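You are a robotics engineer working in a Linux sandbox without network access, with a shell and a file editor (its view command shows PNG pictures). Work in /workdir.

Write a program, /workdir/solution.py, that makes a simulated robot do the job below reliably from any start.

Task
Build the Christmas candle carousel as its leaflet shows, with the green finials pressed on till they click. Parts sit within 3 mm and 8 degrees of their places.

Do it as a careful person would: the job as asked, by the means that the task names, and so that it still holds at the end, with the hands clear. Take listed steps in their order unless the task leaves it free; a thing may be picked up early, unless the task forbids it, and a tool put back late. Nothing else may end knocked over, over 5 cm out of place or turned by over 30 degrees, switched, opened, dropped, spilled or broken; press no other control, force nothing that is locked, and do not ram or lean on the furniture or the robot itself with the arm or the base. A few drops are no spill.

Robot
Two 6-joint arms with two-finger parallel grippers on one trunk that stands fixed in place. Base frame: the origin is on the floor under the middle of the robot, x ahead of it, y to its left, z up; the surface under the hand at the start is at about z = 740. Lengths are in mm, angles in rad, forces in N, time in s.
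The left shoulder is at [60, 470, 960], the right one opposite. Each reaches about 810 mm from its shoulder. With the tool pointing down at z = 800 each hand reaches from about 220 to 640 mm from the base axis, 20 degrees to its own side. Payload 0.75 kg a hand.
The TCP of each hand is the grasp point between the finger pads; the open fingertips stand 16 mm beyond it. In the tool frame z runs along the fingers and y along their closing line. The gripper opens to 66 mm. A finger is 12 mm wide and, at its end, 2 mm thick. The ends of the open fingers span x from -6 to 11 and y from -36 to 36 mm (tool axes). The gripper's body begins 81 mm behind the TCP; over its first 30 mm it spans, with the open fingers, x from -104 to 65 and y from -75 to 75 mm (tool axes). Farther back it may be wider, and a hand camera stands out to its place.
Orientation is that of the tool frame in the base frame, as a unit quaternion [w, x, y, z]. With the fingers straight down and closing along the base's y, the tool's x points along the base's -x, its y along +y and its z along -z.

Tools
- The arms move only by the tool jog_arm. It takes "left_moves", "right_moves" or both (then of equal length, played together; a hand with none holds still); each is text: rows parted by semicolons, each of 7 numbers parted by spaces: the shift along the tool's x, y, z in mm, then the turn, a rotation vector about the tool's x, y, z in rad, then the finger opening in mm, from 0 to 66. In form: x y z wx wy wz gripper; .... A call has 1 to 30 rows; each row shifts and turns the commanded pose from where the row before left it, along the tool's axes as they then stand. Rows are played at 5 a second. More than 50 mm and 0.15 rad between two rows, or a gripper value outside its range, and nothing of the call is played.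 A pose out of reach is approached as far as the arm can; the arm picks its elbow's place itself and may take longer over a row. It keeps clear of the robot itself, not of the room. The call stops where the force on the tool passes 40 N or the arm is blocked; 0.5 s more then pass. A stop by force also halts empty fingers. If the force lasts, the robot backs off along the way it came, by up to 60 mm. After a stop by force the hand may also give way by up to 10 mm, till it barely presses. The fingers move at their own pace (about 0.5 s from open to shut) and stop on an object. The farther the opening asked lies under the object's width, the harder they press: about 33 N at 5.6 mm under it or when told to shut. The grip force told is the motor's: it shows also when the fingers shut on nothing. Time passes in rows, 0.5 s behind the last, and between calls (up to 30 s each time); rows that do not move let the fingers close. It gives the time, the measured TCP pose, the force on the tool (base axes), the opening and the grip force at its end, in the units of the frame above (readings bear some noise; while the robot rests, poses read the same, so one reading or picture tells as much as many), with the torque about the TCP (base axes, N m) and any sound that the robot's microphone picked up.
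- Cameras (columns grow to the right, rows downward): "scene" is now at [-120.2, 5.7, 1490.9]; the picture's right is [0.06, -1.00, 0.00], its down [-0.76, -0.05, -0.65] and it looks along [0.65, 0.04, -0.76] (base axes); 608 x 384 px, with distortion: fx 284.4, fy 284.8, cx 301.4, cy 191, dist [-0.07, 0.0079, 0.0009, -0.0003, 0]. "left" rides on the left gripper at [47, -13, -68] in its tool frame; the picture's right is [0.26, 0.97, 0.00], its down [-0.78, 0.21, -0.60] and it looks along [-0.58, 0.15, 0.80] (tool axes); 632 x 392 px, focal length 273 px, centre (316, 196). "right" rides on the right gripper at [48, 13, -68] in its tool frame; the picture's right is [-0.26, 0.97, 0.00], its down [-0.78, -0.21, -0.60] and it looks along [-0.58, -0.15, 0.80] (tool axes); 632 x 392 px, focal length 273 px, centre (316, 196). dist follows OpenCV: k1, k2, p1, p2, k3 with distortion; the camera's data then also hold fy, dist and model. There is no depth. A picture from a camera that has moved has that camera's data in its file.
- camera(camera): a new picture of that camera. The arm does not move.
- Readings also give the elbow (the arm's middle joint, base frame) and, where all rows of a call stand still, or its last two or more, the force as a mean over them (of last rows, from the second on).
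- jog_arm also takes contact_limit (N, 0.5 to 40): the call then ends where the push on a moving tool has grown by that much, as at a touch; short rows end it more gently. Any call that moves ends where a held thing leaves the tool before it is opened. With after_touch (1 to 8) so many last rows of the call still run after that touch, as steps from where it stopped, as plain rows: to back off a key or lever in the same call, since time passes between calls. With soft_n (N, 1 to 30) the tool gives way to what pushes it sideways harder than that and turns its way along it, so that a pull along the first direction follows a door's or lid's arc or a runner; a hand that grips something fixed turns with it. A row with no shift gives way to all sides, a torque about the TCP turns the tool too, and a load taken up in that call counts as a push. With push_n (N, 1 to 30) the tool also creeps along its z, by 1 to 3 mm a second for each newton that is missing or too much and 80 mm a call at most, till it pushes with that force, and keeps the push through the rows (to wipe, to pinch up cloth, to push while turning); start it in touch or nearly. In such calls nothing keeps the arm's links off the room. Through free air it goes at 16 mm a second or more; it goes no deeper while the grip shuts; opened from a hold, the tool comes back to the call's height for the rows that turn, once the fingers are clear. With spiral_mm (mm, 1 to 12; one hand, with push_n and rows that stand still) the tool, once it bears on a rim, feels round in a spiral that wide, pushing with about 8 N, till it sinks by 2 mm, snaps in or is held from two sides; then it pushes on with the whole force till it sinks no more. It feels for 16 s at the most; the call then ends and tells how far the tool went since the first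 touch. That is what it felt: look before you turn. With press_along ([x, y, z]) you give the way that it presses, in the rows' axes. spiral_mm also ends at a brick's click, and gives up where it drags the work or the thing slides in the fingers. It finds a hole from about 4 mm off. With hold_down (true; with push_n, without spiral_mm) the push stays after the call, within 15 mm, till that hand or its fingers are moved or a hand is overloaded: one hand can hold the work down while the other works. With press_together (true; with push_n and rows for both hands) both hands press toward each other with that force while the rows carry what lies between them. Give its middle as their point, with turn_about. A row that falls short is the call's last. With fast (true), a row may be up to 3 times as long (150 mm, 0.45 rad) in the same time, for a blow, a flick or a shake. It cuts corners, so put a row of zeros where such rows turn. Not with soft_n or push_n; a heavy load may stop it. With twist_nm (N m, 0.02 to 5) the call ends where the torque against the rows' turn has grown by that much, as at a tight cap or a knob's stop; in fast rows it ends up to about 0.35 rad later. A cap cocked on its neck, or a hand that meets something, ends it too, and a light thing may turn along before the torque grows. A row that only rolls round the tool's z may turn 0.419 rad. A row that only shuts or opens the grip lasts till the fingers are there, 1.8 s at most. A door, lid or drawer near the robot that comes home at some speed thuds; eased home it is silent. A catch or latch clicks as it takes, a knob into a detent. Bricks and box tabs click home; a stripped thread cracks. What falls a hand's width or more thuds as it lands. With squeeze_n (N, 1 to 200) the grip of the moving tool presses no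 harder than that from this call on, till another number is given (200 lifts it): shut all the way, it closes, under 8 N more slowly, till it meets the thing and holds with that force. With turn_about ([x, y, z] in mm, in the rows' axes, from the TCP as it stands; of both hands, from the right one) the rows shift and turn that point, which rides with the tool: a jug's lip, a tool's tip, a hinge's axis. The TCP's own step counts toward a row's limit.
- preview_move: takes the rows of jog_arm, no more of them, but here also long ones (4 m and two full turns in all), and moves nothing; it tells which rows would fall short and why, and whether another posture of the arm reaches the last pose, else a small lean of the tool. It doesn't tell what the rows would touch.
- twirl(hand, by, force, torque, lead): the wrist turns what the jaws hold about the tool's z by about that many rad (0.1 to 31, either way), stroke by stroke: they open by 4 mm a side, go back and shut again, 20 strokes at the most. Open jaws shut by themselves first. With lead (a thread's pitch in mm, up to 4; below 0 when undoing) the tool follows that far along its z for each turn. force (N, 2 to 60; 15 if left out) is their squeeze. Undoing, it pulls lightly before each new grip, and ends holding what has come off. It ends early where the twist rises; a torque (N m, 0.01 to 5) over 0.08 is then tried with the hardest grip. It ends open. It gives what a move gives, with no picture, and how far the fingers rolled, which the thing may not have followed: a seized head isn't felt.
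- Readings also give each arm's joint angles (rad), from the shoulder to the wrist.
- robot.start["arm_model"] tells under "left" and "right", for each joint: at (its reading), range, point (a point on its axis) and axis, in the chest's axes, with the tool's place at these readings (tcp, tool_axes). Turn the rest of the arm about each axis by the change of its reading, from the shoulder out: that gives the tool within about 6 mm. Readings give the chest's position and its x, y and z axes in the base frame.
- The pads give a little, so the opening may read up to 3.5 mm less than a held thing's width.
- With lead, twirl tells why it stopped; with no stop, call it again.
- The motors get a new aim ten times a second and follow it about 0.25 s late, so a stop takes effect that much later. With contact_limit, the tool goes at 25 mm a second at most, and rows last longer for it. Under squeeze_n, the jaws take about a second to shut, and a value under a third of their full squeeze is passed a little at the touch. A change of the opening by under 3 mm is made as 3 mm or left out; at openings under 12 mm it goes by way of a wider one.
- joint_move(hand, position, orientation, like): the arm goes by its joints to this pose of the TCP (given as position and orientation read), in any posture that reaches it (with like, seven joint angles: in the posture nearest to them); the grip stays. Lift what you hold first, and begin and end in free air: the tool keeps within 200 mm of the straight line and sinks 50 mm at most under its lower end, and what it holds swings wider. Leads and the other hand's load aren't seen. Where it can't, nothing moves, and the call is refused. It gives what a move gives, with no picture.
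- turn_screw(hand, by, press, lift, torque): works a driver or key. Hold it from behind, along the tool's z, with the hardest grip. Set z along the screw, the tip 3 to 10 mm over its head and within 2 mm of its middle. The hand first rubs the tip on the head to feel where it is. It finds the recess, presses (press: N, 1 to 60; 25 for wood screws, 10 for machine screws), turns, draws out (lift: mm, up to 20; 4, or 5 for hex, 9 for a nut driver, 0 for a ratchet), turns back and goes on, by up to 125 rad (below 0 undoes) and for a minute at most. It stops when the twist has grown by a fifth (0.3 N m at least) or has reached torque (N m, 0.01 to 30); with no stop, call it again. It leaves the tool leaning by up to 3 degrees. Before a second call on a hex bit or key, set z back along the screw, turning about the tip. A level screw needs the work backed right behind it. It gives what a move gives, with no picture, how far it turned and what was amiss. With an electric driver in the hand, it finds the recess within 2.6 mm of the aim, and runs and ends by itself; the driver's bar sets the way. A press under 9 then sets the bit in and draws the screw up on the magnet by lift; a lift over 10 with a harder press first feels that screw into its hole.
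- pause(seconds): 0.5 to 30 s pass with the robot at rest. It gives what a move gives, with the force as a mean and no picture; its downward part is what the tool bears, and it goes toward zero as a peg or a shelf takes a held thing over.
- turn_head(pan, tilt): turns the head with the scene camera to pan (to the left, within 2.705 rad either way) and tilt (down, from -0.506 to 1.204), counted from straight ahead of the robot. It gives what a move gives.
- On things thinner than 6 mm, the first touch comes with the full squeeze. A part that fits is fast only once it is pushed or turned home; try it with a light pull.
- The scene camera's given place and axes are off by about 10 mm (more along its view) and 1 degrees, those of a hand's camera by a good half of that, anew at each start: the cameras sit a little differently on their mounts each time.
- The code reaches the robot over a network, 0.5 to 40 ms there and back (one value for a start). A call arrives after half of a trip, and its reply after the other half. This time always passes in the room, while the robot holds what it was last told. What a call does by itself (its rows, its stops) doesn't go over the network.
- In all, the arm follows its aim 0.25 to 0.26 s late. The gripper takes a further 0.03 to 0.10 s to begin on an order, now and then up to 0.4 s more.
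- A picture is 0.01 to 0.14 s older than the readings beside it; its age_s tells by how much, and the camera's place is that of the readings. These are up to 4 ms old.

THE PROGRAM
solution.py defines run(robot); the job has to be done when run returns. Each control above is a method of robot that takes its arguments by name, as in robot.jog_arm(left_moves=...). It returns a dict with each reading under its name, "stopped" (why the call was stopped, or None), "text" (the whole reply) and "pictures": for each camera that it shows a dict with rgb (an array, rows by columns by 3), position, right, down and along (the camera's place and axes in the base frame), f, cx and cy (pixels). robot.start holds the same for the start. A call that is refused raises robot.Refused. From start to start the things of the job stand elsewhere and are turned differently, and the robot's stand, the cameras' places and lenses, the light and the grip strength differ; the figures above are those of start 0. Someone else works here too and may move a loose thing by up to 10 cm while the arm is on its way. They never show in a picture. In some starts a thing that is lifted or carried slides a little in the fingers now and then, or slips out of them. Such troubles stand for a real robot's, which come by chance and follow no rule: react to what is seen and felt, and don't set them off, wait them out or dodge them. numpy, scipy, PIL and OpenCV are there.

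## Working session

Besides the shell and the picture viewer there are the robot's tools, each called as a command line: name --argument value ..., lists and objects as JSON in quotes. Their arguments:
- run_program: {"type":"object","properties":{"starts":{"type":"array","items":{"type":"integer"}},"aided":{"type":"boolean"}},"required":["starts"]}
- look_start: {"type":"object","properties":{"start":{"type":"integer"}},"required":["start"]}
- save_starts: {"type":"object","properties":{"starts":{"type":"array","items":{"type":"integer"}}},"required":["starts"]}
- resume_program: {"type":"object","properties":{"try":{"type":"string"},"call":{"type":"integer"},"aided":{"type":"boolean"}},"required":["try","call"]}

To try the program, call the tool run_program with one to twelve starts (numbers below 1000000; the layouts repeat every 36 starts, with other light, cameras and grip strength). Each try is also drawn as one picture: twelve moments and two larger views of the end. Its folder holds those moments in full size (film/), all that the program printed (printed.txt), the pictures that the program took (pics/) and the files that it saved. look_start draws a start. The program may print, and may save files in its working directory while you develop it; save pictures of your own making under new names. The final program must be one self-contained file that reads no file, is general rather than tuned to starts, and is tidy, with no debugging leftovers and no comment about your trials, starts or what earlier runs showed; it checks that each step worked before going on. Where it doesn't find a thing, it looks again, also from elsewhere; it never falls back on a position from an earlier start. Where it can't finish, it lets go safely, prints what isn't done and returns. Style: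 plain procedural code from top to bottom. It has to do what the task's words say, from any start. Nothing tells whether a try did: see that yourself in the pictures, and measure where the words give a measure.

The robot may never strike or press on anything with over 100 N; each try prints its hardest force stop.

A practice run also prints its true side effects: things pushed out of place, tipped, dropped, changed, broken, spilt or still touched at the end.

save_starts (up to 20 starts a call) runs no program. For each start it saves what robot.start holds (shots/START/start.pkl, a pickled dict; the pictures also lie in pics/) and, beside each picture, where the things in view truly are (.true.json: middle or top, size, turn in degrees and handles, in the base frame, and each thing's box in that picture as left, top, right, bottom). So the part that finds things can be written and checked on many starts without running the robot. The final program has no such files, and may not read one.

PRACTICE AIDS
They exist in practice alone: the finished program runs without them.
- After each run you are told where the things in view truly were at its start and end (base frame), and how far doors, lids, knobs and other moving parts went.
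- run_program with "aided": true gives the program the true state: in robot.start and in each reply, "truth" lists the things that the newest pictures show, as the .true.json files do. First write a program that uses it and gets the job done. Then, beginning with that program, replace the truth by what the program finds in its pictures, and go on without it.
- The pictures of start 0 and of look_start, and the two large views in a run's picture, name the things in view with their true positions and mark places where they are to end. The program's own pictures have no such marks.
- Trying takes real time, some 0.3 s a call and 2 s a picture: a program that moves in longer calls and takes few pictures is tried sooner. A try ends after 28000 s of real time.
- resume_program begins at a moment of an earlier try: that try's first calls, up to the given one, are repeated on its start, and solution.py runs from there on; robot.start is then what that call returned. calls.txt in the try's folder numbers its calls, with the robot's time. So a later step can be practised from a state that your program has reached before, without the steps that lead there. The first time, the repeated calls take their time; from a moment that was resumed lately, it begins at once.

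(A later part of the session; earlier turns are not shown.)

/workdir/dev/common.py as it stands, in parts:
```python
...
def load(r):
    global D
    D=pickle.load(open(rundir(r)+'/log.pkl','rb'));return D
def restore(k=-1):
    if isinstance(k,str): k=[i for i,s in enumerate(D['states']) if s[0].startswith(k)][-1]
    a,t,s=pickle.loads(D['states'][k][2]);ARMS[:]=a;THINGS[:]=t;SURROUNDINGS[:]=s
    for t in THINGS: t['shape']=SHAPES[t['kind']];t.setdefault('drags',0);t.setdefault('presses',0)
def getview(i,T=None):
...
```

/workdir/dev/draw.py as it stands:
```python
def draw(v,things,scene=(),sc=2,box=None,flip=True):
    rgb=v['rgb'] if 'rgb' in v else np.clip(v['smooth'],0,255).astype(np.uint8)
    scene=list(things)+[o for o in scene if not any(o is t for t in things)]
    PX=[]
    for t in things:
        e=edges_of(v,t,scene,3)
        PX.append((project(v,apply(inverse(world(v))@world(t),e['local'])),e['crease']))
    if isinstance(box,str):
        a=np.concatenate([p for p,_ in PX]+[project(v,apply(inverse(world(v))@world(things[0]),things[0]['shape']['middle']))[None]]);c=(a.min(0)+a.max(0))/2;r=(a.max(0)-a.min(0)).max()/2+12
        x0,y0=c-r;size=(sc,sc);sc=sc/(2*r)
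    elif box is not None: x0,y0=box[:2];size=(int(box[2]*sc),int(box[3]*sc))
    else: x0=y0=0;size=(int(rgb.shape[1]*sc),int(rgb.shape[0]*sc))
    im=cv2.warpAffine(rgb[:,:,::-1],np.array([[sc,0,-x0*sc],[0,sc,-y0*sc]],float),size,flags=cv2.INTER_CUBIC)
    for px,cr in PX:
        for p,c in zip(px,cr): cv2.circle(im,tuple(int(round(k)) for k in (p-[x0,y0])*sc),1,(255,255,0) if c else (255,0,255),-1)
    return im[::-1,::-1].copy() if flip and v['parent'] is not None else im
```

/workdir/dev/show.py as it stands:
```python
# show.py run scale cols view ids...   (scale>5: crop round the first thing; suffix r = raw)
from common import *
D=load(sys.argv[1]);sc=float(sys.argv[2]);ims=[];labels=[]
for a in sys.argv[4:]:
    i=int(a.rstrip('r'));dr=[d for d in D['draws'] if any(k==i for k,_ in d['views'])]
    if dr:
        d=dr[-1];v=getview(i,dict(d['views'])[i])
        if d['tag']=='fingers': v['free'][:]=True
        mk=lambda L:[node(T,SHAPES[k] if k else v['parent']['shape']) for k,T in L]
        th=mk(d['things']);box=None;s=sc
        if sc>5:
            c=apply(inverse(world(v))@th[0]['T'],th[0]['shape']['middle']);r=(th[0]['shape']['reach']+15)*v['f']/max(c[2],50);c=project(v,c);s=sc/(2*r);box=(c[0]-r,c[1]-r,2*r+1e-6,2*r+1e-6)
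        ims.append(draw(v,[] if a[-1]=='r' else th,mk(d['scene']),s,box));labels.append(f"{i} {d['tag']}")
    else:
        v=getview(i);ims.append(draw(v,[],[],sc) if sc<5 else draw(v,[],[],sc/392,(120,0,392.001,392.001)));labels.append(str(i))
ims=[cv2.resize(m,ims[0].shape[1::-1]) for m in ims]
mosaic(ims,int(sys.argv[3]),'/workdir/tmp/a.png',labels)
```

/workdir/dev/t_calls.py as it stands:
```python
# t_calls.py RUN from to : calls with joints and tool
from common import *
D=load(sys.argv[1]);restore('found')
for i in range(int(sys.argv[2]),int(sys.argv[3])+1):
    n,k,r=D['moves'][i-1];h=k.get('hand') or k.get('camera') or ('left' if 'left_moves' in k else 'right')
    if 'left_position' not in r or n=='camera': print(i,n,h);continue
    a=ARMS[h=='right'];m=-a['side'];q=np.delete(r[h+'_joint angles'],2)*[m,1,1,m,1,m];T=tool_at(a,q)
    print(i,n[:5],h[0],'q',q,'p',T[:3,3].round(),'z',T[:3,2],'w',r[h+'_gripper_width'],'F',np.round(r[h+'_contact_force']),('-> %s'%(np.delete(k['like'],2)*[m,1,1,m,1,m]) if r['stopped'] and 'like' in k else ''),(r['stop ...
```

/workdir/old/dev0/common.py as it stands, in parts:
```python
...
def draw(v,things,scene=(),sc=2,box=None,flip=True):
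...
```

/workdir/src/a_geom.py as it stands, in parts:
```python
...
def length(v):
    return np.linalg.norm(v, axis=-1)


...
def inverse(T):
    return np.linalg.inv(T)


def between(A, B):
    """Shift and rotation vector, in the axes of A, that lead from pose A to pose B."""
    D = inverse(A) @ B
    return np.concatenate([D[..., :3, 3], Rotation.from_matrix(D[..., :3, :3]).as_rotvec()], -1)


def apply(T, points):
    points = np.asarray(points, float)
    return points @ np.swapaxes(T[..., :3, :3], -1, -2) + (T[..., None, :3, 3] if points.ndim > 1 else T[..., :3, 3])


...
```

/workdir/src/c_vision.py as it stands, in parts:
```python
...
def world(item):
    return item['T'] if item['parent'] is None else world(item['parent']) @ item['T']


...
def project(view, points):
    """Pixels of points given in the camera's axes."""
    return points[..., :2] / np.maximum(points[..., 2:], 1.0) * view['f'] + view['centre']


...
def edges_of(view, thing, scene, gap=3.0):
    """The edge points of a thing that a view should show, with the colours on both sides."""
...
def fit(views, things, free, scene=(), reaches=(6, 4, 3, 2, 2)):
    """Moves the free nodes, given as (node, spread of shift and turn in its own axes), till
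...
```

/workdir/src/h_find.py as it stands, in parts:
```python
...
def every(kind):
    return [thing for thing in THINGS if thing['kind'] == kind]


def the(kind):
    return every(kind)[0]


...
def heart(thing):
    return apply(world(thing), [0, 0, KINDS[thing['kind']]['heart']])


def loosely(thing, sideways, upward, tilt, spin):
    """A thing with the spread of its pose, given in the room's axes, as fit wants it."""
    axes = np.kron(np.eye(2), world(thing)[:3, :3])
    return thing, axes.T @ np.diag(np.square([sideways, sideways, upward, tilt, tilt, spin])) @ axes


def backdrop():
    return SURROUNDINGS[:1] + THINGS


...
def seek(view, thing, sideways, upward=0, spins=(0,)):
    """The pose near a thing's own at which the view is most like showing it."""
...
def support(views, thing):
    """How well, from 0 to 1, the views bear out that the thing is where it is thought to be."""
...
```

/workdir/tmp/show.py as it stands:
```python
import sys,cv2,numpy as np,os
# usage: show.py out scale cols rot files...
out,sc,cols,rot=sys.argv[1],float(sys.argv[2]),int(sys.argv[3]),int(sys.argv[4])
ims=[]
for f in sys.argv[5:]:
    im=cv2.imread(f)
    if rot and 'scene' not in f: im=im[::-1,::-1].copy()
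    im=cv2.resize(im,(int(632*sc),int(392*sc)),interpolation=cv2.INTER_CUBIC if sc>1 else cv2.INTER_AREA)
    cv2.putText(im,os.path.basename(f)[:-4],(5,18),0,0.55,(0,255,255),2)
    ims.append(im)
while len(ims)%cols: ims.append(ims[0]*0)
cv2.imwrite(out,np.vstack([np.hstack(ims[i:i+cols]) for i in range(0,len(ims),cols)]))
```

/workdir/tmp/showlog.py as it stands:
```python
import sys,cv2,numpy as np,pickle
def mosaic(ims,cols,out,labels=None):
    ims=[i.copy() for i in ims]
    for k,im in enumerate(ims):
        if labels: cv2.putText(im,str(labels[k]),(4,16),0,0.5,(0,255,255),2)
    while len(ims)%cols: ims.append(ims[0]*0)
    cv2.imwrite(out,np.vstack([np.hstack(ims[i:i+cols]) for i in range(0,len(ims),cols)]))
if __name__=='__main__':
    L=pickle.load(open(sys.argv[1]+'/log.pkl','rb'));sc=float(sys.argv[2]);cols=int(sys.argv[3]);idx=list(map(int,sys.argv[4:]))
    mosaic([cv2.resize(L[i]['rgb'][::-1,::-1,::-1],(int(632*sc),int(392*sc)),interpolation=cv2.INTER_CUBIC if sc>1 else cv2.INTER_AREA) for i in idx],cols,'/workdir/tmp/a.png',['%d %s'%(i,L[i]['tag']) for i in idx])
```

```bash
cd /workdir; X="settle\|REFUSED\|inspect\|press\|measure\|spot\|track\|SAVE" ./lg 25_108 "c4[89][0-9] .*SAVE" | uniq | head -60 | cut -c1-150
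```

```text
[c485 v145] plan pillar total [3.24] direct [3.24] pick [1.86] seat [0.1 0.22]
[c485 v145] hold pillar left at [572. 357. 750.] lean 86 grasp 26 alpha 82 bent 1 open 32.60 cost 1.86
[c485 v145] hold pillar left at [375. 137. 760.] lean 0 grasp 26 alpha 82 bent -1 open 32.60 cost 1.38
[c491 v146] approach pillar 0.03 [-0.03 0.11 0.04 -0. -0. 0.]
[c492 v146] TROUBLE the pillar is not where it was
[c506 v150] examine pillar [531.23 428.48 759.61] 95.26 0.35 moved [-32.29 -12.65 4.09]
[c533 v159] examine pillar [636.66 364.19 746.42] 90.12 0.93 moved [0.66 0.45 -2.24]
[c533 v159] plan pillar total [3.96] direct [3.96] pick [1.83] seat [0.1 0.22]
[c533 v159] hold pillar left at [623. 448. 747.] lean 90 grasp 26 alpha 83 bent 1 open 25.60 cost 2.58
[c533 v159] hold pillar left at [375. 137. 760.] lean 0 grasp 26 alpha 82 bent -1 open 32.60 cost 1.38
[c537 v160] approach pillar 0.88 [-0.67 0.19 -0.54 0. -0.01 -0.]
[c540 v161] approach pillar 0.87 [-1.55 -0.22 -0.71 -0. 0. -0.]
[c542 v161] gripped 15.50 16.60 [79.99 -0.44 20.32]
[c561 v167] down [-0.21 1.27 0.59] [-3.6 2.3 10.4]
[c565 v169] RESULT pillar True 0.79 [-0.42 -0.1 0.04 0. -0. 0.]
[c572 v171] examine cross [378.43 -132.14 768.14] 0.13 0.91 moved [-0.19 -0.06 -0.13]
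[c572 v171] plan cross total [0.87] direct [0.87] pick [0.06] seat [0.06 0.46]
[c572 v171] hold cross left at [378. -132. 757.] lean 0 grasp 10 alpha 30 bent 1 open 41.00 cost 0.54
[c572 v171] hold cross left at [442. 108. 872.] lean 0 grasp 10 alpha 30 bent 1 open 41.00 cost 0.33
[c577 v172] approach cross 0.83 [-0.28 0.06 -0.6 0. -0. 0.]
[c580 v173] approach cross 0.84 [-0.44 0.21 -0.42 0. -0. 0.]
[c583 v173] gripped 22.90 25.00 [10.42 -0.24 23.85]
[c603 v183] down [0.94 -0.51 0.93] [2.5 -2.2 8.1]
[c607 v185] RESULT cross True 0.86 [0.34 -0.41 0.54 -0. 0. -0.]
[c607 v185] plan finial total [2.76 2.94 2.77 6.84] direct [2.76 2.94 2.77 6.84] pick [1.41 1.3 1. 1.6] seat [0.31 1.23]
[c607 v185] hold finial left at [478. 262. 766.] lean 97 grasp 41 alpha 45 bent 1 open 32.60 cost 1.41
[c607 v185] hold finial left at [510. 79. 880.] lean 0 grasp 41 alpha 45 bent 1 open 32.60 cost 1.35
[c610 v185] route room left 0.51 [9.8 3.14]
[c615 v186] approach finial 0.05 [-0.02 0.93 0.4 -0. 0. -0.]
[c616 v186] TROUBLE the finial is not where it was
[c616 v186] route room left 0.99 [2.8 9.8]
[c632 v190] examine finial [467.33 250.95 765.07] 95.95 0.76 moved [-0.77 -7.66 0.14]
[c632 v190] plan finial total [2.85 2.77 6.83 3.87] direct [2.85 2.77 6.83 3.87] pick [1.3 1. 1.6 2.13] seat [0.31 1.23]
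[c632 v190] hold finial left at [375. 237. 767.] lean 97 grasp 43 alpha 60 bent 1 open 32.60 cost 1.17
[c632 v190] hold finial left at [510. 79. 880.] lean 0 grasp 43 alpha 60 bent 1 open 32.60 cost 1.60
[c636 v191] approach finial 0.21 [-0.29 -0.21 -1.7 0. -0. 0.]
[c637 v191] TROUBLE the finial is not where it was
[c651 v195] examine finial [374.36 239.9 764.6] 96.80 0.84 moved [-0.88 -5.69 -1.3]
[c651 v195] plan finial total [2.85 6.82 3.89 2.55] direct [2.85 6.82 3.89 2.55] pick [1.3 1.6 2.17 1.13] seat [0.31 1.23]
[c651 v195] hold finial left at [374. 230. 766.] lean 97 grasp 0 alpha 60 bent 1 open 32.60 cost 1.13
[c651 v195] hold finial left at [510. 79. 880.] lean 0 grasp 0 alpha 60 bent 1 open 32.60 cost 1.42
[c655 v196] approach finial 0.77 [-0.67 -0.11 0.2 -0. -0. -0.]
[c659 v197] approach finial 0.74 [-1.42 0.03 1.24 -0. -0.01 -0.]
[c663 v197] gripped 15.30 16.60 [-4.69 -0.42 13.25]
[c679 v203] down [0.53 0.28 4.7] [-10.7 18.7 5.3]
[c683 v205] RESULT finial True 0.85 [-0.11 -0.28 1.84 0. 0.03 -0.]
[c683 v205] hold knob left at [510. 80. 880.] lean 0 grasp 0 alpha 74 bent 1 open 16.00 cost 0.35
[c696 v205] HEARD snap
[c697 v205] plan finial total [2.52 6.31 2.5] direct [2.52 6.31 2.5] pick [1.3 1.6 1.65] seat [0.26 0.42]
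[c697 v205] hold finial left at [477. 253. 766.] lean 96 grasp 1 alpha 52 bent 1 open 32.60 cost 1.65
[c697 v205] hold finial left at [413. 40. 880.] lean 0 grasp 1 alpha 53 bent 1 open 32.60 cost 0.85
[c698 v205] route room left 0.62 [9.8 1.91]
[c703 v206] approach finial 0.65 [-0.09 0.98 0.78 -0.01 0.01 0.]
[c708 v207] approach finial 0.27 [-1.03 0.87 1.81 -0.03 0.02 0.]
[c709 v207] TROUBLE the finial is not where it was
[c709 v207] get clear left [15.94 1.15 2.77 61.55]
[c726 v211] examine finial [467.18 251.15 765.27] 101.15 0.72 moved [1.4 1.78 -0.4]
[c726 v211] plan finial total [2.52 6.3 4.26] direct [2.52 6.3 4.26] pick [1.3 1.6 1.79] seat [0.26 0.42]
[c726 v211] hold finial left at [375. 351. 766.] lean 97 grasp 1 alpha 52 bent -1 open 32.60 cost 1.67
[c726 v211] hold finial left at [414. 40. 880.] lean 0 grasp 1 alpha 53 bent 1 open 32.60 cost 0.85
```

```bash
cd /workdir/dev; python3 t_calls.py 25_108 334 343 | cut -c1-150; python3 show.py 25_108 0.67 3 99 102 103 186 191 207; cp ../tmp/a.png ../tmp/b.png; python3 show.py 25_100 0.67 3 169 170 170r;  python3 -c "
import cv2,numpy as np
cv2.imwrite('../tmp/a.png',np.vstack([cv2.imread('../tmp/b.png'),cv2.imread('../tmp/a.png')]))"; ../lg 25_108 "SAVE found" | grep "approach\|gripped" | head -16 | cut -c1-100
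```

```text
334 camera left
335 camera right
336 joint r q [ 0.   -0.75  2.    0.    1.6  -0.01] p [ 244. -467. 1119.] z [ 0.31  0.02 -0.95] w 65.5 F [7. 2. 6.]   
337 jog_a l q [-0.79  0.57  2.43 -0.   -1.15 -0.06] p [380. 161. 815.] z [ 0.68 -0.66 -0.33] w 33.6 F [  6.  -6. -12.]   
338 joint l q [-0.78  0.06  2.44  0.   -0.66 -0.06] p [381. 160. 947.] z [ 0.68 -0.66 -0.32] w 33.6 F [ 7. -9. -9.]   
339 joint l q [-0.04  0.21  1.75 -0.11  0.77  0.34] p [529. 443. 939.] z [ 0.35 -0.09 -0.93] w 33.6 F [-14.  -0.  -1.]   
340 joint l q [-0.03  0.36  1.71 -0.12  0.77  0.33] p [534. 444. 881.] z [ 0.25 -0.09 -0.97] w 33.6 F [-15.  -1.  -1.]   
341 jog_a l q [-0.03  0.36  1.71 -0.12  0.77  0.33] p [534. 444. 880.] z [ 0.24 -0.09 -0.97] w 33.6 F [-15.   0.  -0.]   
342 camera left
343 jog_a l q [-0.03  0.35  1.71 -0.11  0.79  0.33] p [532. 445. 884.] z [ 0.24 -0.09 -0.97] w 33.6 F [ 8. -1. -7.]   
[c131 v39] approach cup 0.55 [-0.55 0.72 -0.48 0. -0. 0.]
[c134 v40] approach cup 0.46 [-0.64 0.56 -0.52 0. -0. -0.]
[c162 v45] approach platform 0.88 [-0.48 0.4 -0.25 0. 0. 0.]
[c166 v46] approach platform 0.87 [-0.16 0.08 -0.24 -0. 0. 0.]
[c169 v46] gripped 12.60 13.70 [40.37 -0.26 54.73]
[c212 v61] approach singer 0.81 [-0.89 -1.16 -0.94 0.01 0.01 0.]
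[c216 v62] approach singer 0.79 [-0.88 -1.13 -1.56 -0.01 0.01 0.]
[c218 v62] gripped 17.00 17.80 [14.96 0.42 19.11]
[c247 v71] approach singer 0.76 [0.22 -0.75 0.53 0.01 0.01 0.]
[c251 v72] approach singer 0.75 [0.25 -1.18 0.66 0.01 0.01 0.]
[c253 v72] gripped 17.40 17.80 [15.18 -0.27 18.34]
[c281 v81] approach singer 0.80 [0.62 0.38 -0.02 0. 0. 0.]
[c284 v82] approach singer 0.76 [1.25 0.54 0.2 0.01 -0.01 0.]
[c286 v82] gripped 17.20 18.40 [10.76 0.52 10.37]
[c308 v89] approach singer 0.74 [0.49 -0.63 -0.1 -0. -0. 0.]
[c312 v90] approach singer 0.67 [0.81 -0.61 0.05 -0. -0.02 -0.]
```

View /workdir/tmp/a.png

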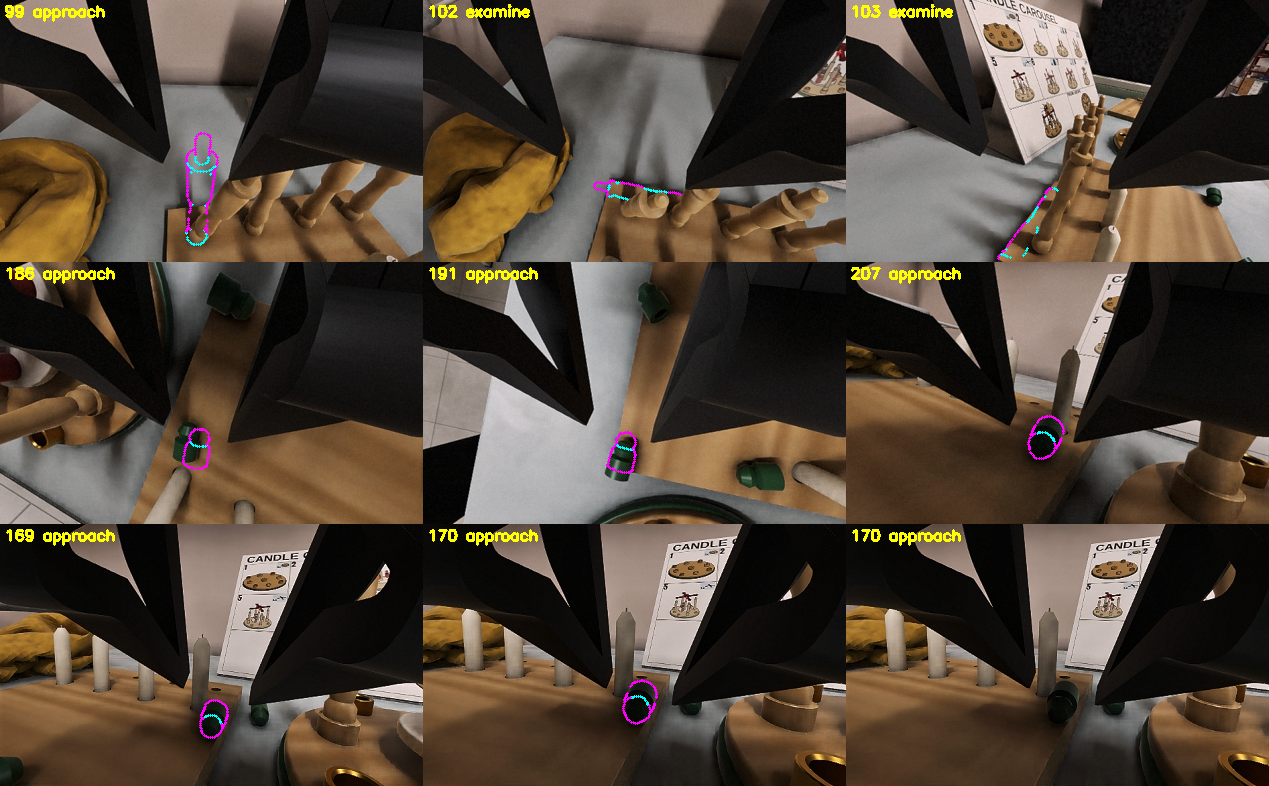

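```bash
cd /workdir/dev; export OMP_NUM_THREADS=1; cat > t_moved.py <<'EOF'
# t_moved.py RUN kind from to : pose of a flat thing in each view
from common import *
D=load(sys.argv[1]);restore('found');t=the(sys.argv[2]);T0=t['T']
for i in range(int(sys.argv[3]),int(sys.argv[4])+1):
    v=getview(i);t['T']=T0
    if len(edges_of(v,t,backdrop())['local'])<70: continue
    t['T']=seek(v,t,25,0,(-.05,0,.05));fit([v],[t],[loosely(t,6,.5,.002,.1)],backdrop())
    print(i,D['views'][i]['call'],D['views'][i]['arm'],(t['T']-T0)[:2,3].round(),round(between(T0,t['T'])[5],2),round(t['share'],2))
EOF
python3 t_moved.py 25_108 rack 38 99 | paste - - -; python3 t_calls.py 25_108 276 290 | cut -c1-150
```

```text
38 127 left [-0.  0.] -0.0 0.89	39 131 left [ 0. -1.] -0.0 0.99	40 134 left [-1.  4.] -0.0 0.68
41 146 left [-0. -1.] 0.0 0.95	42 149 left [ 2. -1.] 0.0 0.93	44 158 right [ 0. -4.] 0.01 0.89
47 175 right [-0. -2.] -0.0 0.8	49 178 right [ 0. -2.] -0.0 0.79	51 181 right [ 0. -2.] -0.0 0.72
53 186 right [ 0. -2.] 0.0 0.68	55 192 left [-0.  1.] -0.0 0.92	56 195 left [1. 1.] 0.0 0.95
57 198 left [-0.  1.] -0.0 0.96	58 201 left [-0. -0.] -0.0 0.97	59 204 left [-1. -1.] -0.0 0.91
60 207 left [ 0. -1.] 0.0 0.94	61 212 left [-1. -1.] 0.0 0.78	62 216 left [-1. -1.] 0.0 0.88
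63 226 left [-6.  1.] 0.05 0.44	64 227 right [ 0. -3.] -0.0 0.83	66 230 right [ 0. -4.] -0.0 0.88
68 233 right [ 0. -3.] -0.0 0.87	69 237 left [-1.  1.] 0.01 0.46	70 238 right [ 0. -3.] -0.0 0.88
71 247 left [-0. -0.] -0.0 0.97	72 251 left [-0.  0.] 0.0 0.98	74 263 right [ 1. -0.] 0.0 0.98
76 266 right [1. 0.] 0.0 0.91	78 269 right [0. 0.] 0.0 0.88	80 274 right [1. 0.] 0.0 0.92
81 281 left [-0.  1.] 0.0 1.0	82 284 left [-0.  1.] 0.0 1.0	83 293 left [-0. -0.] 0.01 0.82
84 294 right [-0. -1.] 0.0 0.85	85 296 left [ 0. -1.] 0.0 0.66	86 297 right [ 0. -1.] -0.0 0.83
87 301 left [ 0. -0.] 0.01 1.0	88 302 right [-0. -2.] 0.0 0.84	89 308 left [-0. -0.] 0.0 0.99
92 324 right [-0. -3.] 0.01 0.62	94 327 right [ 1. -2.] -0.01 0.68	96 330 right [ 1. -0.] -0.01 0.59
98 335 right [-1. -3.] 0.01 0.67	99 342 left [-0.  1.] -0.0 0.77	
276 jog_a l q [-0.41  0.93  1.02 -0.74  1.42  1.95] p [489. 148. 830.] z [-0.42 -0.55 -0.72] w 33.4 F [-0. -1. -8.]   
277 joint l q [-0.41  0.79  1.05 -0.73  1.42  1.94] p [494. 146. 899.] z [-0.34 -0.58 -0.74] w 33.4 F [23. -9. -3.]   
278 joint l q [ 0.02  0.2   2.   -0.01  0.89 -1.64] p [421. 480. 862.] z [ 0.   -0.01 -1.  ] w 33.4 F [15. -1. -3.]   
279 joint l q [ 0.03  0.33  2.05 -0.01  0.7  -1.65] p [421. 482. 805.] z [ 0.   -0.01 -1.  ] w 33.4 F [2. 0. 5.]   
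280 jog_a l q [ 0.03  0.33  2.05 -0.01  0.7  -1.65] p [421. 482. 803.] z [ 0.   -0.01 -1.  ] w 33.4 F [2. 0. 6.]   
281 camera left
282 jog_a l q [ 0.02  0.4   2.06 -0.01  0.63 -1.64] p [420. 481. 778.] z [-0.   -0.01 -1.  ] w 33.4 F [3. 1. 5.]   
283 jog_a l q [ 0.02  0.4   2.06 -0.01  0.63 -1.64] p [420. 481. 778.] z [-0.   -0.01 -1.  ] w 33.4 F [3. 1. 7.]   
284 camera left
285 jog_a l q [ 0.02  0.45  2.07  0.    0.56 -1.66] p [420. 481. 757.] z [ 0.  0. -1.] w 33.4 F [2. 1. 6.]   
286 jog_a l q [ 0.02  0.45  2.07  0.    0.56 -1.65] p [420. 481. 757.] z [ 0.  0. -1.] w 17.2 F [0. 2. 4.]   
287 jog_a l q [ 0.02  0.38  2.07  0.    0.64 -1.65] p [420. 481. 784.] z [ 0.  0. -1.] w 17.2 F [  0.  -2. -10.]   
288 joint l q [-0.46  0.28  1.9   0.03  0.81  1.05] p [431. 299. 860.] z [ 0.1  -0.02 -0.99] w 17.2 F [14. -6. -3.]   
289 joint l q [-0.46  0.43  1.87  0.03  0.81  1.05] p [422. 301. 806.] z [-0.    0.03 -1.  ] w 17.2 F [-10.   5.   4.]   
290 joint r q [ 1.18  0.73  1.15 -0.34  0.35  0.38] p [343. 163. 932.] z [ 0.4   0.71 -0.59] w 65.5 F [ -6. -18.   2.]   
```

```bash
cd /workdir/dev; export OMP_NUM_THREADS=1; python3 t_moved.py 25_108 rack 100 165 | paste - - - | head -14; python3 show.py 25_108 1 2 89r 90r 98r 99r; python3 t_calls.py 25_108 304 325 | cut -c1-150
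```

```text
100 347 left [ 1. -1.] 0.0 0.97	101 350 left [2. 2.] 0.0 0.69	102 354 left [-0.  1.] -0.0 0.88
104 362 left [0. 1.] -0.0 0.89	105 366 left [0. 1.] -0.0 0.91	107 376 right [-0. -4.] -0.01 0.84
109 379 right [-1. -5.] -0.01 0.88	111 382 right [-1. -5.] -0.01 0.84	113 387 right [-1. -5.] -0.0 0.82
114 394 left [-0. -2.] -0.01 0.97	115 399 left [-0. -2.] -0.01 0.98	117 410 right [-10.  -4.] -0.02 0.46
119 413 right [-2. -4.] -0.04 0.39	121 416 right [ 5. -3.] -0.09 0.43	123 420 right [-2. -4.] -0.05 0.41
125 423 right [ 3. -6.] -0.08 0.4	127 428 right [-1. -4.] -0.03 0.41	128 434 left [-1. -3.] -0.0 0.98
129 437 left [-0. -2.] -0.0 1.0	130 440 left [-1. -2.] -0.01 0.98	131 443 left [-2. -4.] -0.01 0.98
133 449 left [-1. -4.] -0.01 0.91	134 452 left [-1. -2.] -0.0 0.81	135 455 left [-2. -1.] -0.01 0.89
136 460 left [-0. -2.] -0.01 0.99	137 464 left [-0. -3.] -0.0 0.99	138 473 left [ 0. -3.] -0.0 0.98
139 474 right [-1. -4.] -0.0 0.62	140 476 left [-0. -3.] -0.0 0.97	141 477 right [-1. -4.] -0.0 0.64
142 479 left [-0. -3.] -0.0 0.94	143 480 right [-1. -4.] -0.0 0.68	144 484 left [ 1. -3.] -0.0 0.98
145 485 right [-2. -5.] -0.01 0.61	146 491 left [-0. -2.] -0.01 0.73	147 496 left [ 0. -3.] -0.0 0.99
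148 499 left [ 1. -0.] -0.0 0.71	149 503 left [-1. -2.] -0.01 1.0	150 506 left [  5. -15.] -0.06 0.65
151 509 left [  5. -15.] -0.06 1.0	152 512 left [  4. -15.] -0.06 1.0	153 515 left [  3. -14.] -0.06 0.94
304 joint r q [ 0.01 -0.75  2.   -0.    1.6   0.01] p [ 244. -468. 1119.] z [ 0.3   0.01 -0.95] w 65.5 F [7. 3. 8.]   
305 jog_a l q [-0.46  0.4   1.87  0.01  0.83  1.08] p [422. 301. 819.] z [-0.    0.01 -1.  ] w 34.2 F [ 2. -1. -9.]   
306 joint l q [-0.66  0.56  1.64  0.32  1.14  0.71] p [422. 272. 816.] z [-0.    0.37 -0.93] w 34.2 F [-12.   9.   3.]   
307 jog_a l q [-0.66  0.57  1.64  0.32  1.15  0.71] p [422. 272. 816.] z [-0.    0.37 -0.93] w 34.2 F [-11.  10.   2.]   
308 camera left
309 jog_a l q [-0.65  0.6   1.66  0.34  1.08  0.7 ] p [423. 280. 793.] z [-0.    0.38 -0.93] w 34.2 F [ 2. -3.  6.]   
310 jog_a l q [-0.64  0.6   1.67  0.34  1.08  0.7 ] p [423. 281. 793.] z [ 0.    0.37 -0.93] w 34.2 F [10. -9. -6.]   
311 jog_a l q [-0.64  0.6   1.67  0.34  1.08  0.7 ] p [423. 281. 793.] z [ 0.    0.37 -0.93] w 34.2 F [11. -9. -6.]   
312 camera left
313 jog_a l q [-0.63  0.63  1.69  0.35  1.02  0.7 ] p [424. 288. 774.] z [ 0.    0.36 -0.93] w 34.2 F [-0. -0.  5.]   
314 jog_a l q [-0.63  0.63  1.7   0.35  1.01  0.7 ] p [424. 288. 774.] z [ 0.01  0.37 -0.93] w 16.6 F [ 9. -9.  9.]   
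315 jog_a l q [-0.63  0.57  1.69  0.34  1.07  0.73] p [423. 289. 800.] z [ 0.    0.37 -0.93] w 16.6 F [ 1. -2. -9.]   
316 joint l q [-0.63  0.42  1.72  0.34  1.08  0.73] p [429. 284. 853.] z [ 0.09  0.31 -0.95] w 16.6 F [12. -9. -5.]   
317 refused left
318 joint l q [-0.7   0.28  2.14  0.18  0.15  0.33] p [404. 196. 832.] z [ 0.41 -0.29 -0.87] w 16.6 F [10. -9. -7.]   
319 joint l q [-0.78  0.13  2.56 -0.01 -0.77 -0.05] p [360. 184. 901.] z [ 0.67 -0.63 -0.39] w 16.6 F [ 9. -8. -9.]   
320 joint l q [-0.77  0.51  2.29  0.01 -0.88 -0.07] p [411. 135. 831.] z [ 0.67 -0.64 -0.38] w 16.6 F [-4.  7.  8.]   
321 joint r q [ 0.63  0.42  1.76  1.09  0.74 -1.72] p [402. -70. 899.] z [-0.    0.74 -0.67] w 65.5 F [-9. -8.  2.]   
322 jog_a r q [ 0.63  0.43  1.76  1.09  0.74 -1.73] p [402. -69. 898.] z [ 0.    0.74 -0.67] w 65.5 F [-9. -8.  2.]   
323 camera left
324 camera right
325 jog_a l q [-0.78  0.58  2.27 -0.   -0.98 -0.06] p [411. 132. 816.] z [ 0.68 -0.65 -0.35] w 16.6 F [-4.  5.  8.]   
```

View /workdir/tmp/a.png

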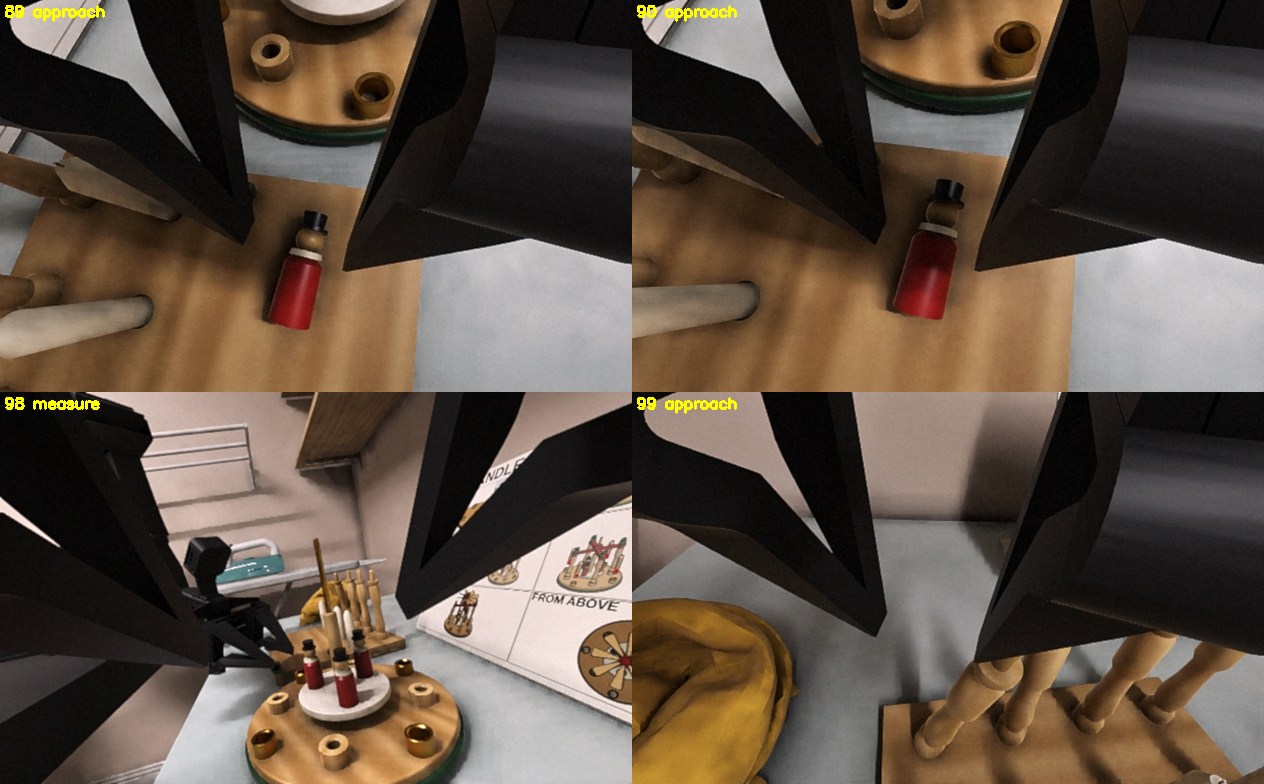

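```bash
cd /workdir/dev; export OMP_NUM_THREADS=1; cat > t_when.py <<'EOF'
# t_when.py RUN kind x y from to : crops of a thing's place over time
from common import *
D=load(sys.argv[1]);restore('found');t=min(every(sys.argv[2]),key=lambda t:length(heart(t)[:2]-np.array(sys.argv[3:5],float)));ims=[];L=[]
for i in range(int(sys.argv[5]),int(sys.argv[6])+1):
    v=getview(i)
    if len(edges_of(v,t,backdrop())['local'])<25: continue
    c=apply(inverse(world(v))@world(t),t['shape']['middle']);r=(t['shape']['reach']+25)*v['f']/max(c[2],50);c=project(v,c)
    ims.append(draw(v,[t],backdrop(),200/(2*r),(c[0]-r,c[1]-r,2*r+1e-6,2*r+1e-6)));L.append('%d c%d %.2f'%(i,D['views'][i]['call'],support([v],t)))
mosaic(ims[-18:],6,'/workdir/tmp/a.png',L[-18:])
EOF
python3 t_when.py 25_108 pillar 546 441 55 103
```

```text
(no output)
```

View /workdir/tmp/a.png

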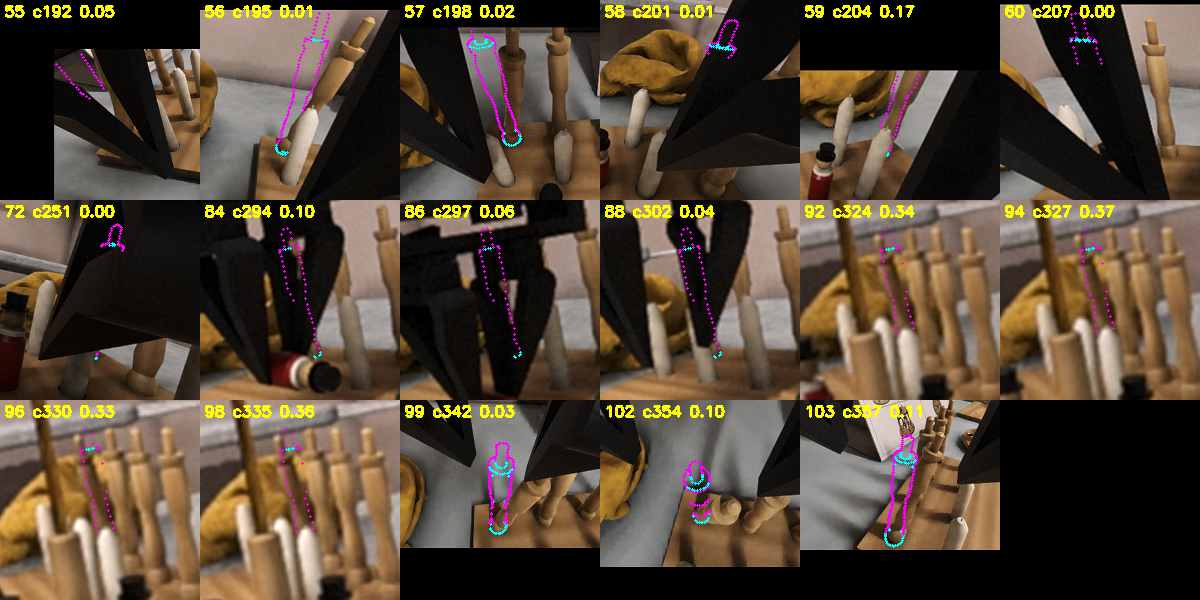

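```bash
cd /workdir/dev; export OMP_NUM_THREADS=1; python3 t_when.py 25_108 pillar 546 441 26 56; python3 t_calls.py 25_108 108 132 | grep -v "camera\|jog" | cut -c1-150
```

```text
110 joint l q [-0.17  0.64  1.09  0.01  1.36  1.61] p [578. 388. 915.] z [ 0.    0.01 -1.  ] w 65.9 F [25. -5.  1.]   
113 joint l q [0.03 0.5  1.34 0.13 1.38 0.75] p [519. 516. 917.] z [-0.13  0.13 -0.98] w 65.9 F [19. -0. -2.]   
116 joint l q [ 0.27  0.07  1.98 -0.23  0.78  0.63] p [455. 551. 926.] z [ 0.31 -0.08 -0.95] w 65.9 F [14.  3. -1.]   
119 joint l q [ 0.15  0.54  1.27 -0.01  1.29 -0.68] p [549. 547. 913.] z [-0.01 -0.01 -1.  ] w 65.9 F [-17.  -2.  -2.]   
122 joint l q [-0.71 -0.07  2.45  0.14  0.39 -0.35] p [306. 282. 856.] z [ 0.28 -0.16 -0.95] w 65.9 F [10. -8. -5.]   
125 joint l q [-0.25  0.5   1.15 -0.01  1.44 -2.39] p [543. 349. 971.] z [ 0.01 -0.01 -1.  ] w 65.9 F [-19.   3.  -5.]   
129 joint l q [-0.58  0.66  1.37 -0.    1.06  0.03] p [482. 202. 824.] z [ 0.  0. -1.] w 35.9 F [ 3. -1.  5.]   
```

View /workdir/tmp/a.png

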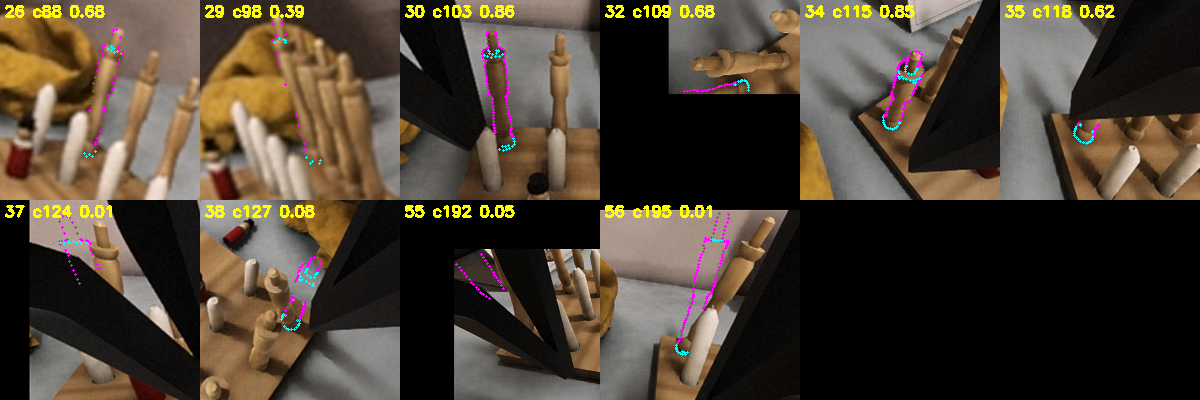

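```bash
cd /workdir; X="REFUSED\|inspect\|spot\|track\|SAVE\|hold knob" ./lg 25_105 "c65[0-9] " | sed -n 1,24p | cut -c1-170; echo ...; X="REFUSED\|inspect\|spot\|track\|SAVE\|hold knob" ./lg 25_105 "c7[89][0-9] .*SAVE" | sed -n 1,22p | cut -c1-170; echo; X="REFUSED\|inspect\|spot\|track\|SAVE\|hold knob\|press\|settle" ./lg 25_110 "c6[78][0-9] .*SAVE" | sed -n 1,42p | cut -c1-170
```

```text
[c657 v203] measure finial 0 0.75 base 0.90 shift [-0.38 -0.14 0.48 0.01 0. -0.] off [-1.18 -1.86 27.07 0.01 0.01 0.] F [-17.7 8.3 2.6]
[c660 v205] measure finial 0 0.70 base 0.89 shift [0.23 0.02 0.03 -0. 0. -0.] off [-0.04 -1.15 16.32 0.01 0.01 0.] F [-11.8 4.3 3.2]
[c663 v207] measure finial 0 0.80 base 0.91 shift [0.33 0.04 0.06 0. -0.01 0.] off [0.59 -0.48 4.9 0.01 -0.01 0.] F [3.6 -0.8 4.7]
[c664 v207] down [0.06 0.02 0.99] [-18.9 9.1 4.7]
[c668 v209] measure finial 0 0.64 base 0.91 shift [0.16 -0.07 0.52 0.02 -0.03 -0.01] off [0.16 -0.07 0.52 0.02 -0.03 -0.] F [20.1 -9.5 -6.3]
[c668 v209] RESULT finial True 0.73 [0.16 -0.07 0.52 0.02 -0.03 -0.]
[c672 v209] settle [-0.71 1.04 1.46]
[c673 v209] settle [0.07 0.44 1.01]
[c674 v209] press 0 [0.04 -0.65 1.85] [-2.4 -1.5 4.9] [-0.44 2.17 -3.83]
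[c675 v209] press 3 [0.35 -0.26 1.72] [-3.9 -2.3 8.5] [0.14 -5.69 -1.82]
[c676 v209] press 6 [-0.32 0.36 1.72] [1.3 -0.5 10.6] [-0.96 -4.62 3.13]
[c677 v209] press 9 [-0.49 0.76 0.99] [6.1 3.5 13.8] [0.5 -4.08 4.21]
[c678 v209] press 12 [-0.56 0.76 1.] [-7.9 -4.3 17.9] [-0.47 -4.49 0.24]
[c679 v209] press 15 [-0.95 0.7 0.92] [-14.7 -9.4 21.8] [-3.68 -2.31 10.71]
[c680 v209] press 18 [-0.66 0.39 0.91] [-1.8 -1.7 24.2] [-3.12 -2.11 2.14]
[c681 v209] press 21 [-0.54 0.38 1.01] [-15.8 -10.3 27.4] [-2.78 -2.27 0.02]
[c682 v209] press 24 [-0.45 0.19 0.69] [-12.8 -8.8 29.9] [-2.34 -1.42 10.58]
[c683 v209] HEARD snap
[c683 v209] JOG right stopped in row 1 (right hand): the force on the tool passed its limit at 40 N (the readings are from after the stop); the commanded pose is now the 
left_position: [241.3, 469.8, 1124.1]
left_orientation: [0.144, 0.001, 0.99, -0.001]
left_contact_force: [0.0, -0.7, 1.0]
left_wrist_torque: [0.0, 0.14, -0.04]
left_gripper_width: 32.6
...

[c683 v202] plan finial total [1.6 inf] direct [1.6 inf] pick [0.95 2.53] seat [0.35 3.24]
[c683 v202] hold finial left at [537. 427. 740.] lean 1 grasp 34 alpha 7 bent 1 open 32.60 cost 0.95
[c683 v202] hold finial left at [521. 127. 880.] lean 0 grasp 34 alpha 7 bent 1 open 32.60 cost 0.65
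[c688 v203] approach finial 0.63 [0.29 -0.51 0.25 0. -0. 0.]
[c691 v204] approach finial 0.53 [0.3 -0.14 0.42 0. -0.01 -0.]
[c693 v204] gripped 15.80 16.60 [0.86 -0.47 19.37]
[c700 v206] measure finial 0 0.68 base 0.72 shift [-0.14 0.08 -0.16 -0.02 -0. -0.] off [1.34 -5.64 6.94 -0.03 -0.03 -0.] F [23.5 -14.8 1.1]
[c701 v206] down [3.17 2.02 6.44] [22.2 -13. 4.8]
[c702 v206] HEARD thud
[c705 v208] measure finial 3 0.31 base 0.72 shift [-0.13 -6.55 1.33 0. -0.06 0.01] off [-0.22 -6.55 1.33 0. -0.06 -0.] F [3.3 -2.7 -5.7]
[c705 v208] RESULT finial False 0.02 [-0.22 -6.55 1.33 0. -0.06 -0.]
[c705 v208] TROUBLE the finial does not sit right
[c721 v212] examine finial [495.86 166.32 752.53] 138.45 0.30 moved [-27.31 34.97 -138.97]
[c728 v214] examine finial [502.1 173.27 748.07] 96.85 0.61 moved [0.32 -0.57 -4.73]
[c728 v214] plan finial total [8.23 inf] direct [inf inf] pick [2.53 inf] seat [0.34 3.53]
[c728 v214] hold finial left at [396. 361. 749.] lean 100 grasp 19 alpha 120 bent 1 open 25.60 cost 2.63
[c728 v214] hold finial left at [460. 264. 768.] lean 99 grasp 19 alpha 120 bent 1 open 32.60 cost 1.67
[c733 v215] approach finial 0.58 [0.06 -0.21 -0.11 -0. -0. 0.]
[c738 v216] approach finial 0.48 [0.32 -0.21 -0.13 -0.01 -0.01 0.]
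[c742 v216] gripped 16.00 16.60 [-5.82 -0.45 9.38]
[c750 v218] measure finial 0 0.86 base 0.77 shift [0.35 -0.3 0.31 0. -0.04 -0.] off [-24.12 -2.43 -2.45 0. -0.04 0.] F [-14.8 7. 2.6]
[c753 v220] measure finial 0 0.86 base 0.75 shift [0.37 -0.07 0.12 -0.01 -0.03 -0.] off [-5.04 -0.65 -1.7 -0.01 -0.03 0.] F [4.8 -1.7 4.3]
[c754 v220] down [1.99 -0.07 0.84] [16.8 -7. -4.8]
[c758 v222] measure finial 2 0.78 base 0.68 shift [2.87 -9.8 -2.1 -0.11 -0.02 -0.02] off [3.03 -9.75 -2.1 -0.11 -0.02 0.] F [-3.8 1. -7.9]
[c758 v222] RESULT finial False 0.76 [3.03 -9.75 -2.1 -0.11 -0.02 0.]
[c766 v224] examine finial [452.24 272.51 765.02] 95.34 0.80 moved [-0.38 -0.31 0.83]
[c766 v224] plan finial total [inf 2.59] direct [inf 2.59] pick [inf 1.32] seat [0.34 3.22]
[c766 v224] hold finial left at [462. 274. 766.] lean 95 grasp 14 alpha 45 bent 1 open 32.60 cost 1.84
[c766 v224] hold finial left at [522. 126. 881.] lean 0 grasp 14 alpha 45 bent 1 open 32.60 cost 0.75
[c771 v225] approach finial 0.78 [-0.31 -0.08 0.71 -0. -0. -0.]
[c776 v226] approach finial 0.76 [-0.79 -0.03 0.9 0. -0.01 0.]
[c780 v226] gripped 15.50 16.60 [8.72 0.54 14.71]
[c787 v228] measure finial 1 0.81 base 0.91 shift [1.4 -0.69 -0.92 -0.01 0.02 0.] off [-0.72 0.06 23.2 -0.02 0.03 -0.] F [-14.1 7.4 0.6]
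[c790 v230] measure finial 0 0.84 base 0.91 shift [-0.4 -0.11 0.03 -0. 0.02 0.] off [-1.16 0.14 15.1 -0. 0.02 -0.] F [4.1 -1.2 4.2]
[c793 v232] measure finial 0 0.82 base 0.86 shift [0.02 -0.06 -0.05 -0.01 -0.01 -0.] off [0.84 0.32 3.91 0. 0. -0.] F [4.1 -2.5 4.6]
[c794 v232] down [1.55 -1.17 1.76] [3.4 -1.2 5.7]
[c798 v234] measure finial 1 0.87 base 0.85 shift [0.87 0.43 2.05 0.01 -0.01 -0.] off [0.87 0.43 2.05 0.01 -0.01 0.] F [13.4 -6.6 -3.2]
[c798 v234] RESULT finial True 0.83 [0.87 0.43 2.05 0.01 -0.01 0.]
[c810 v234] HEARD snap
[c811 v234] plan finial total [inf] direct [inf] pick [inf] seat [0.23 0.74]
[c811 v234] clearing []
[c811 v234] TROUBLE there is no way to set a finial
```

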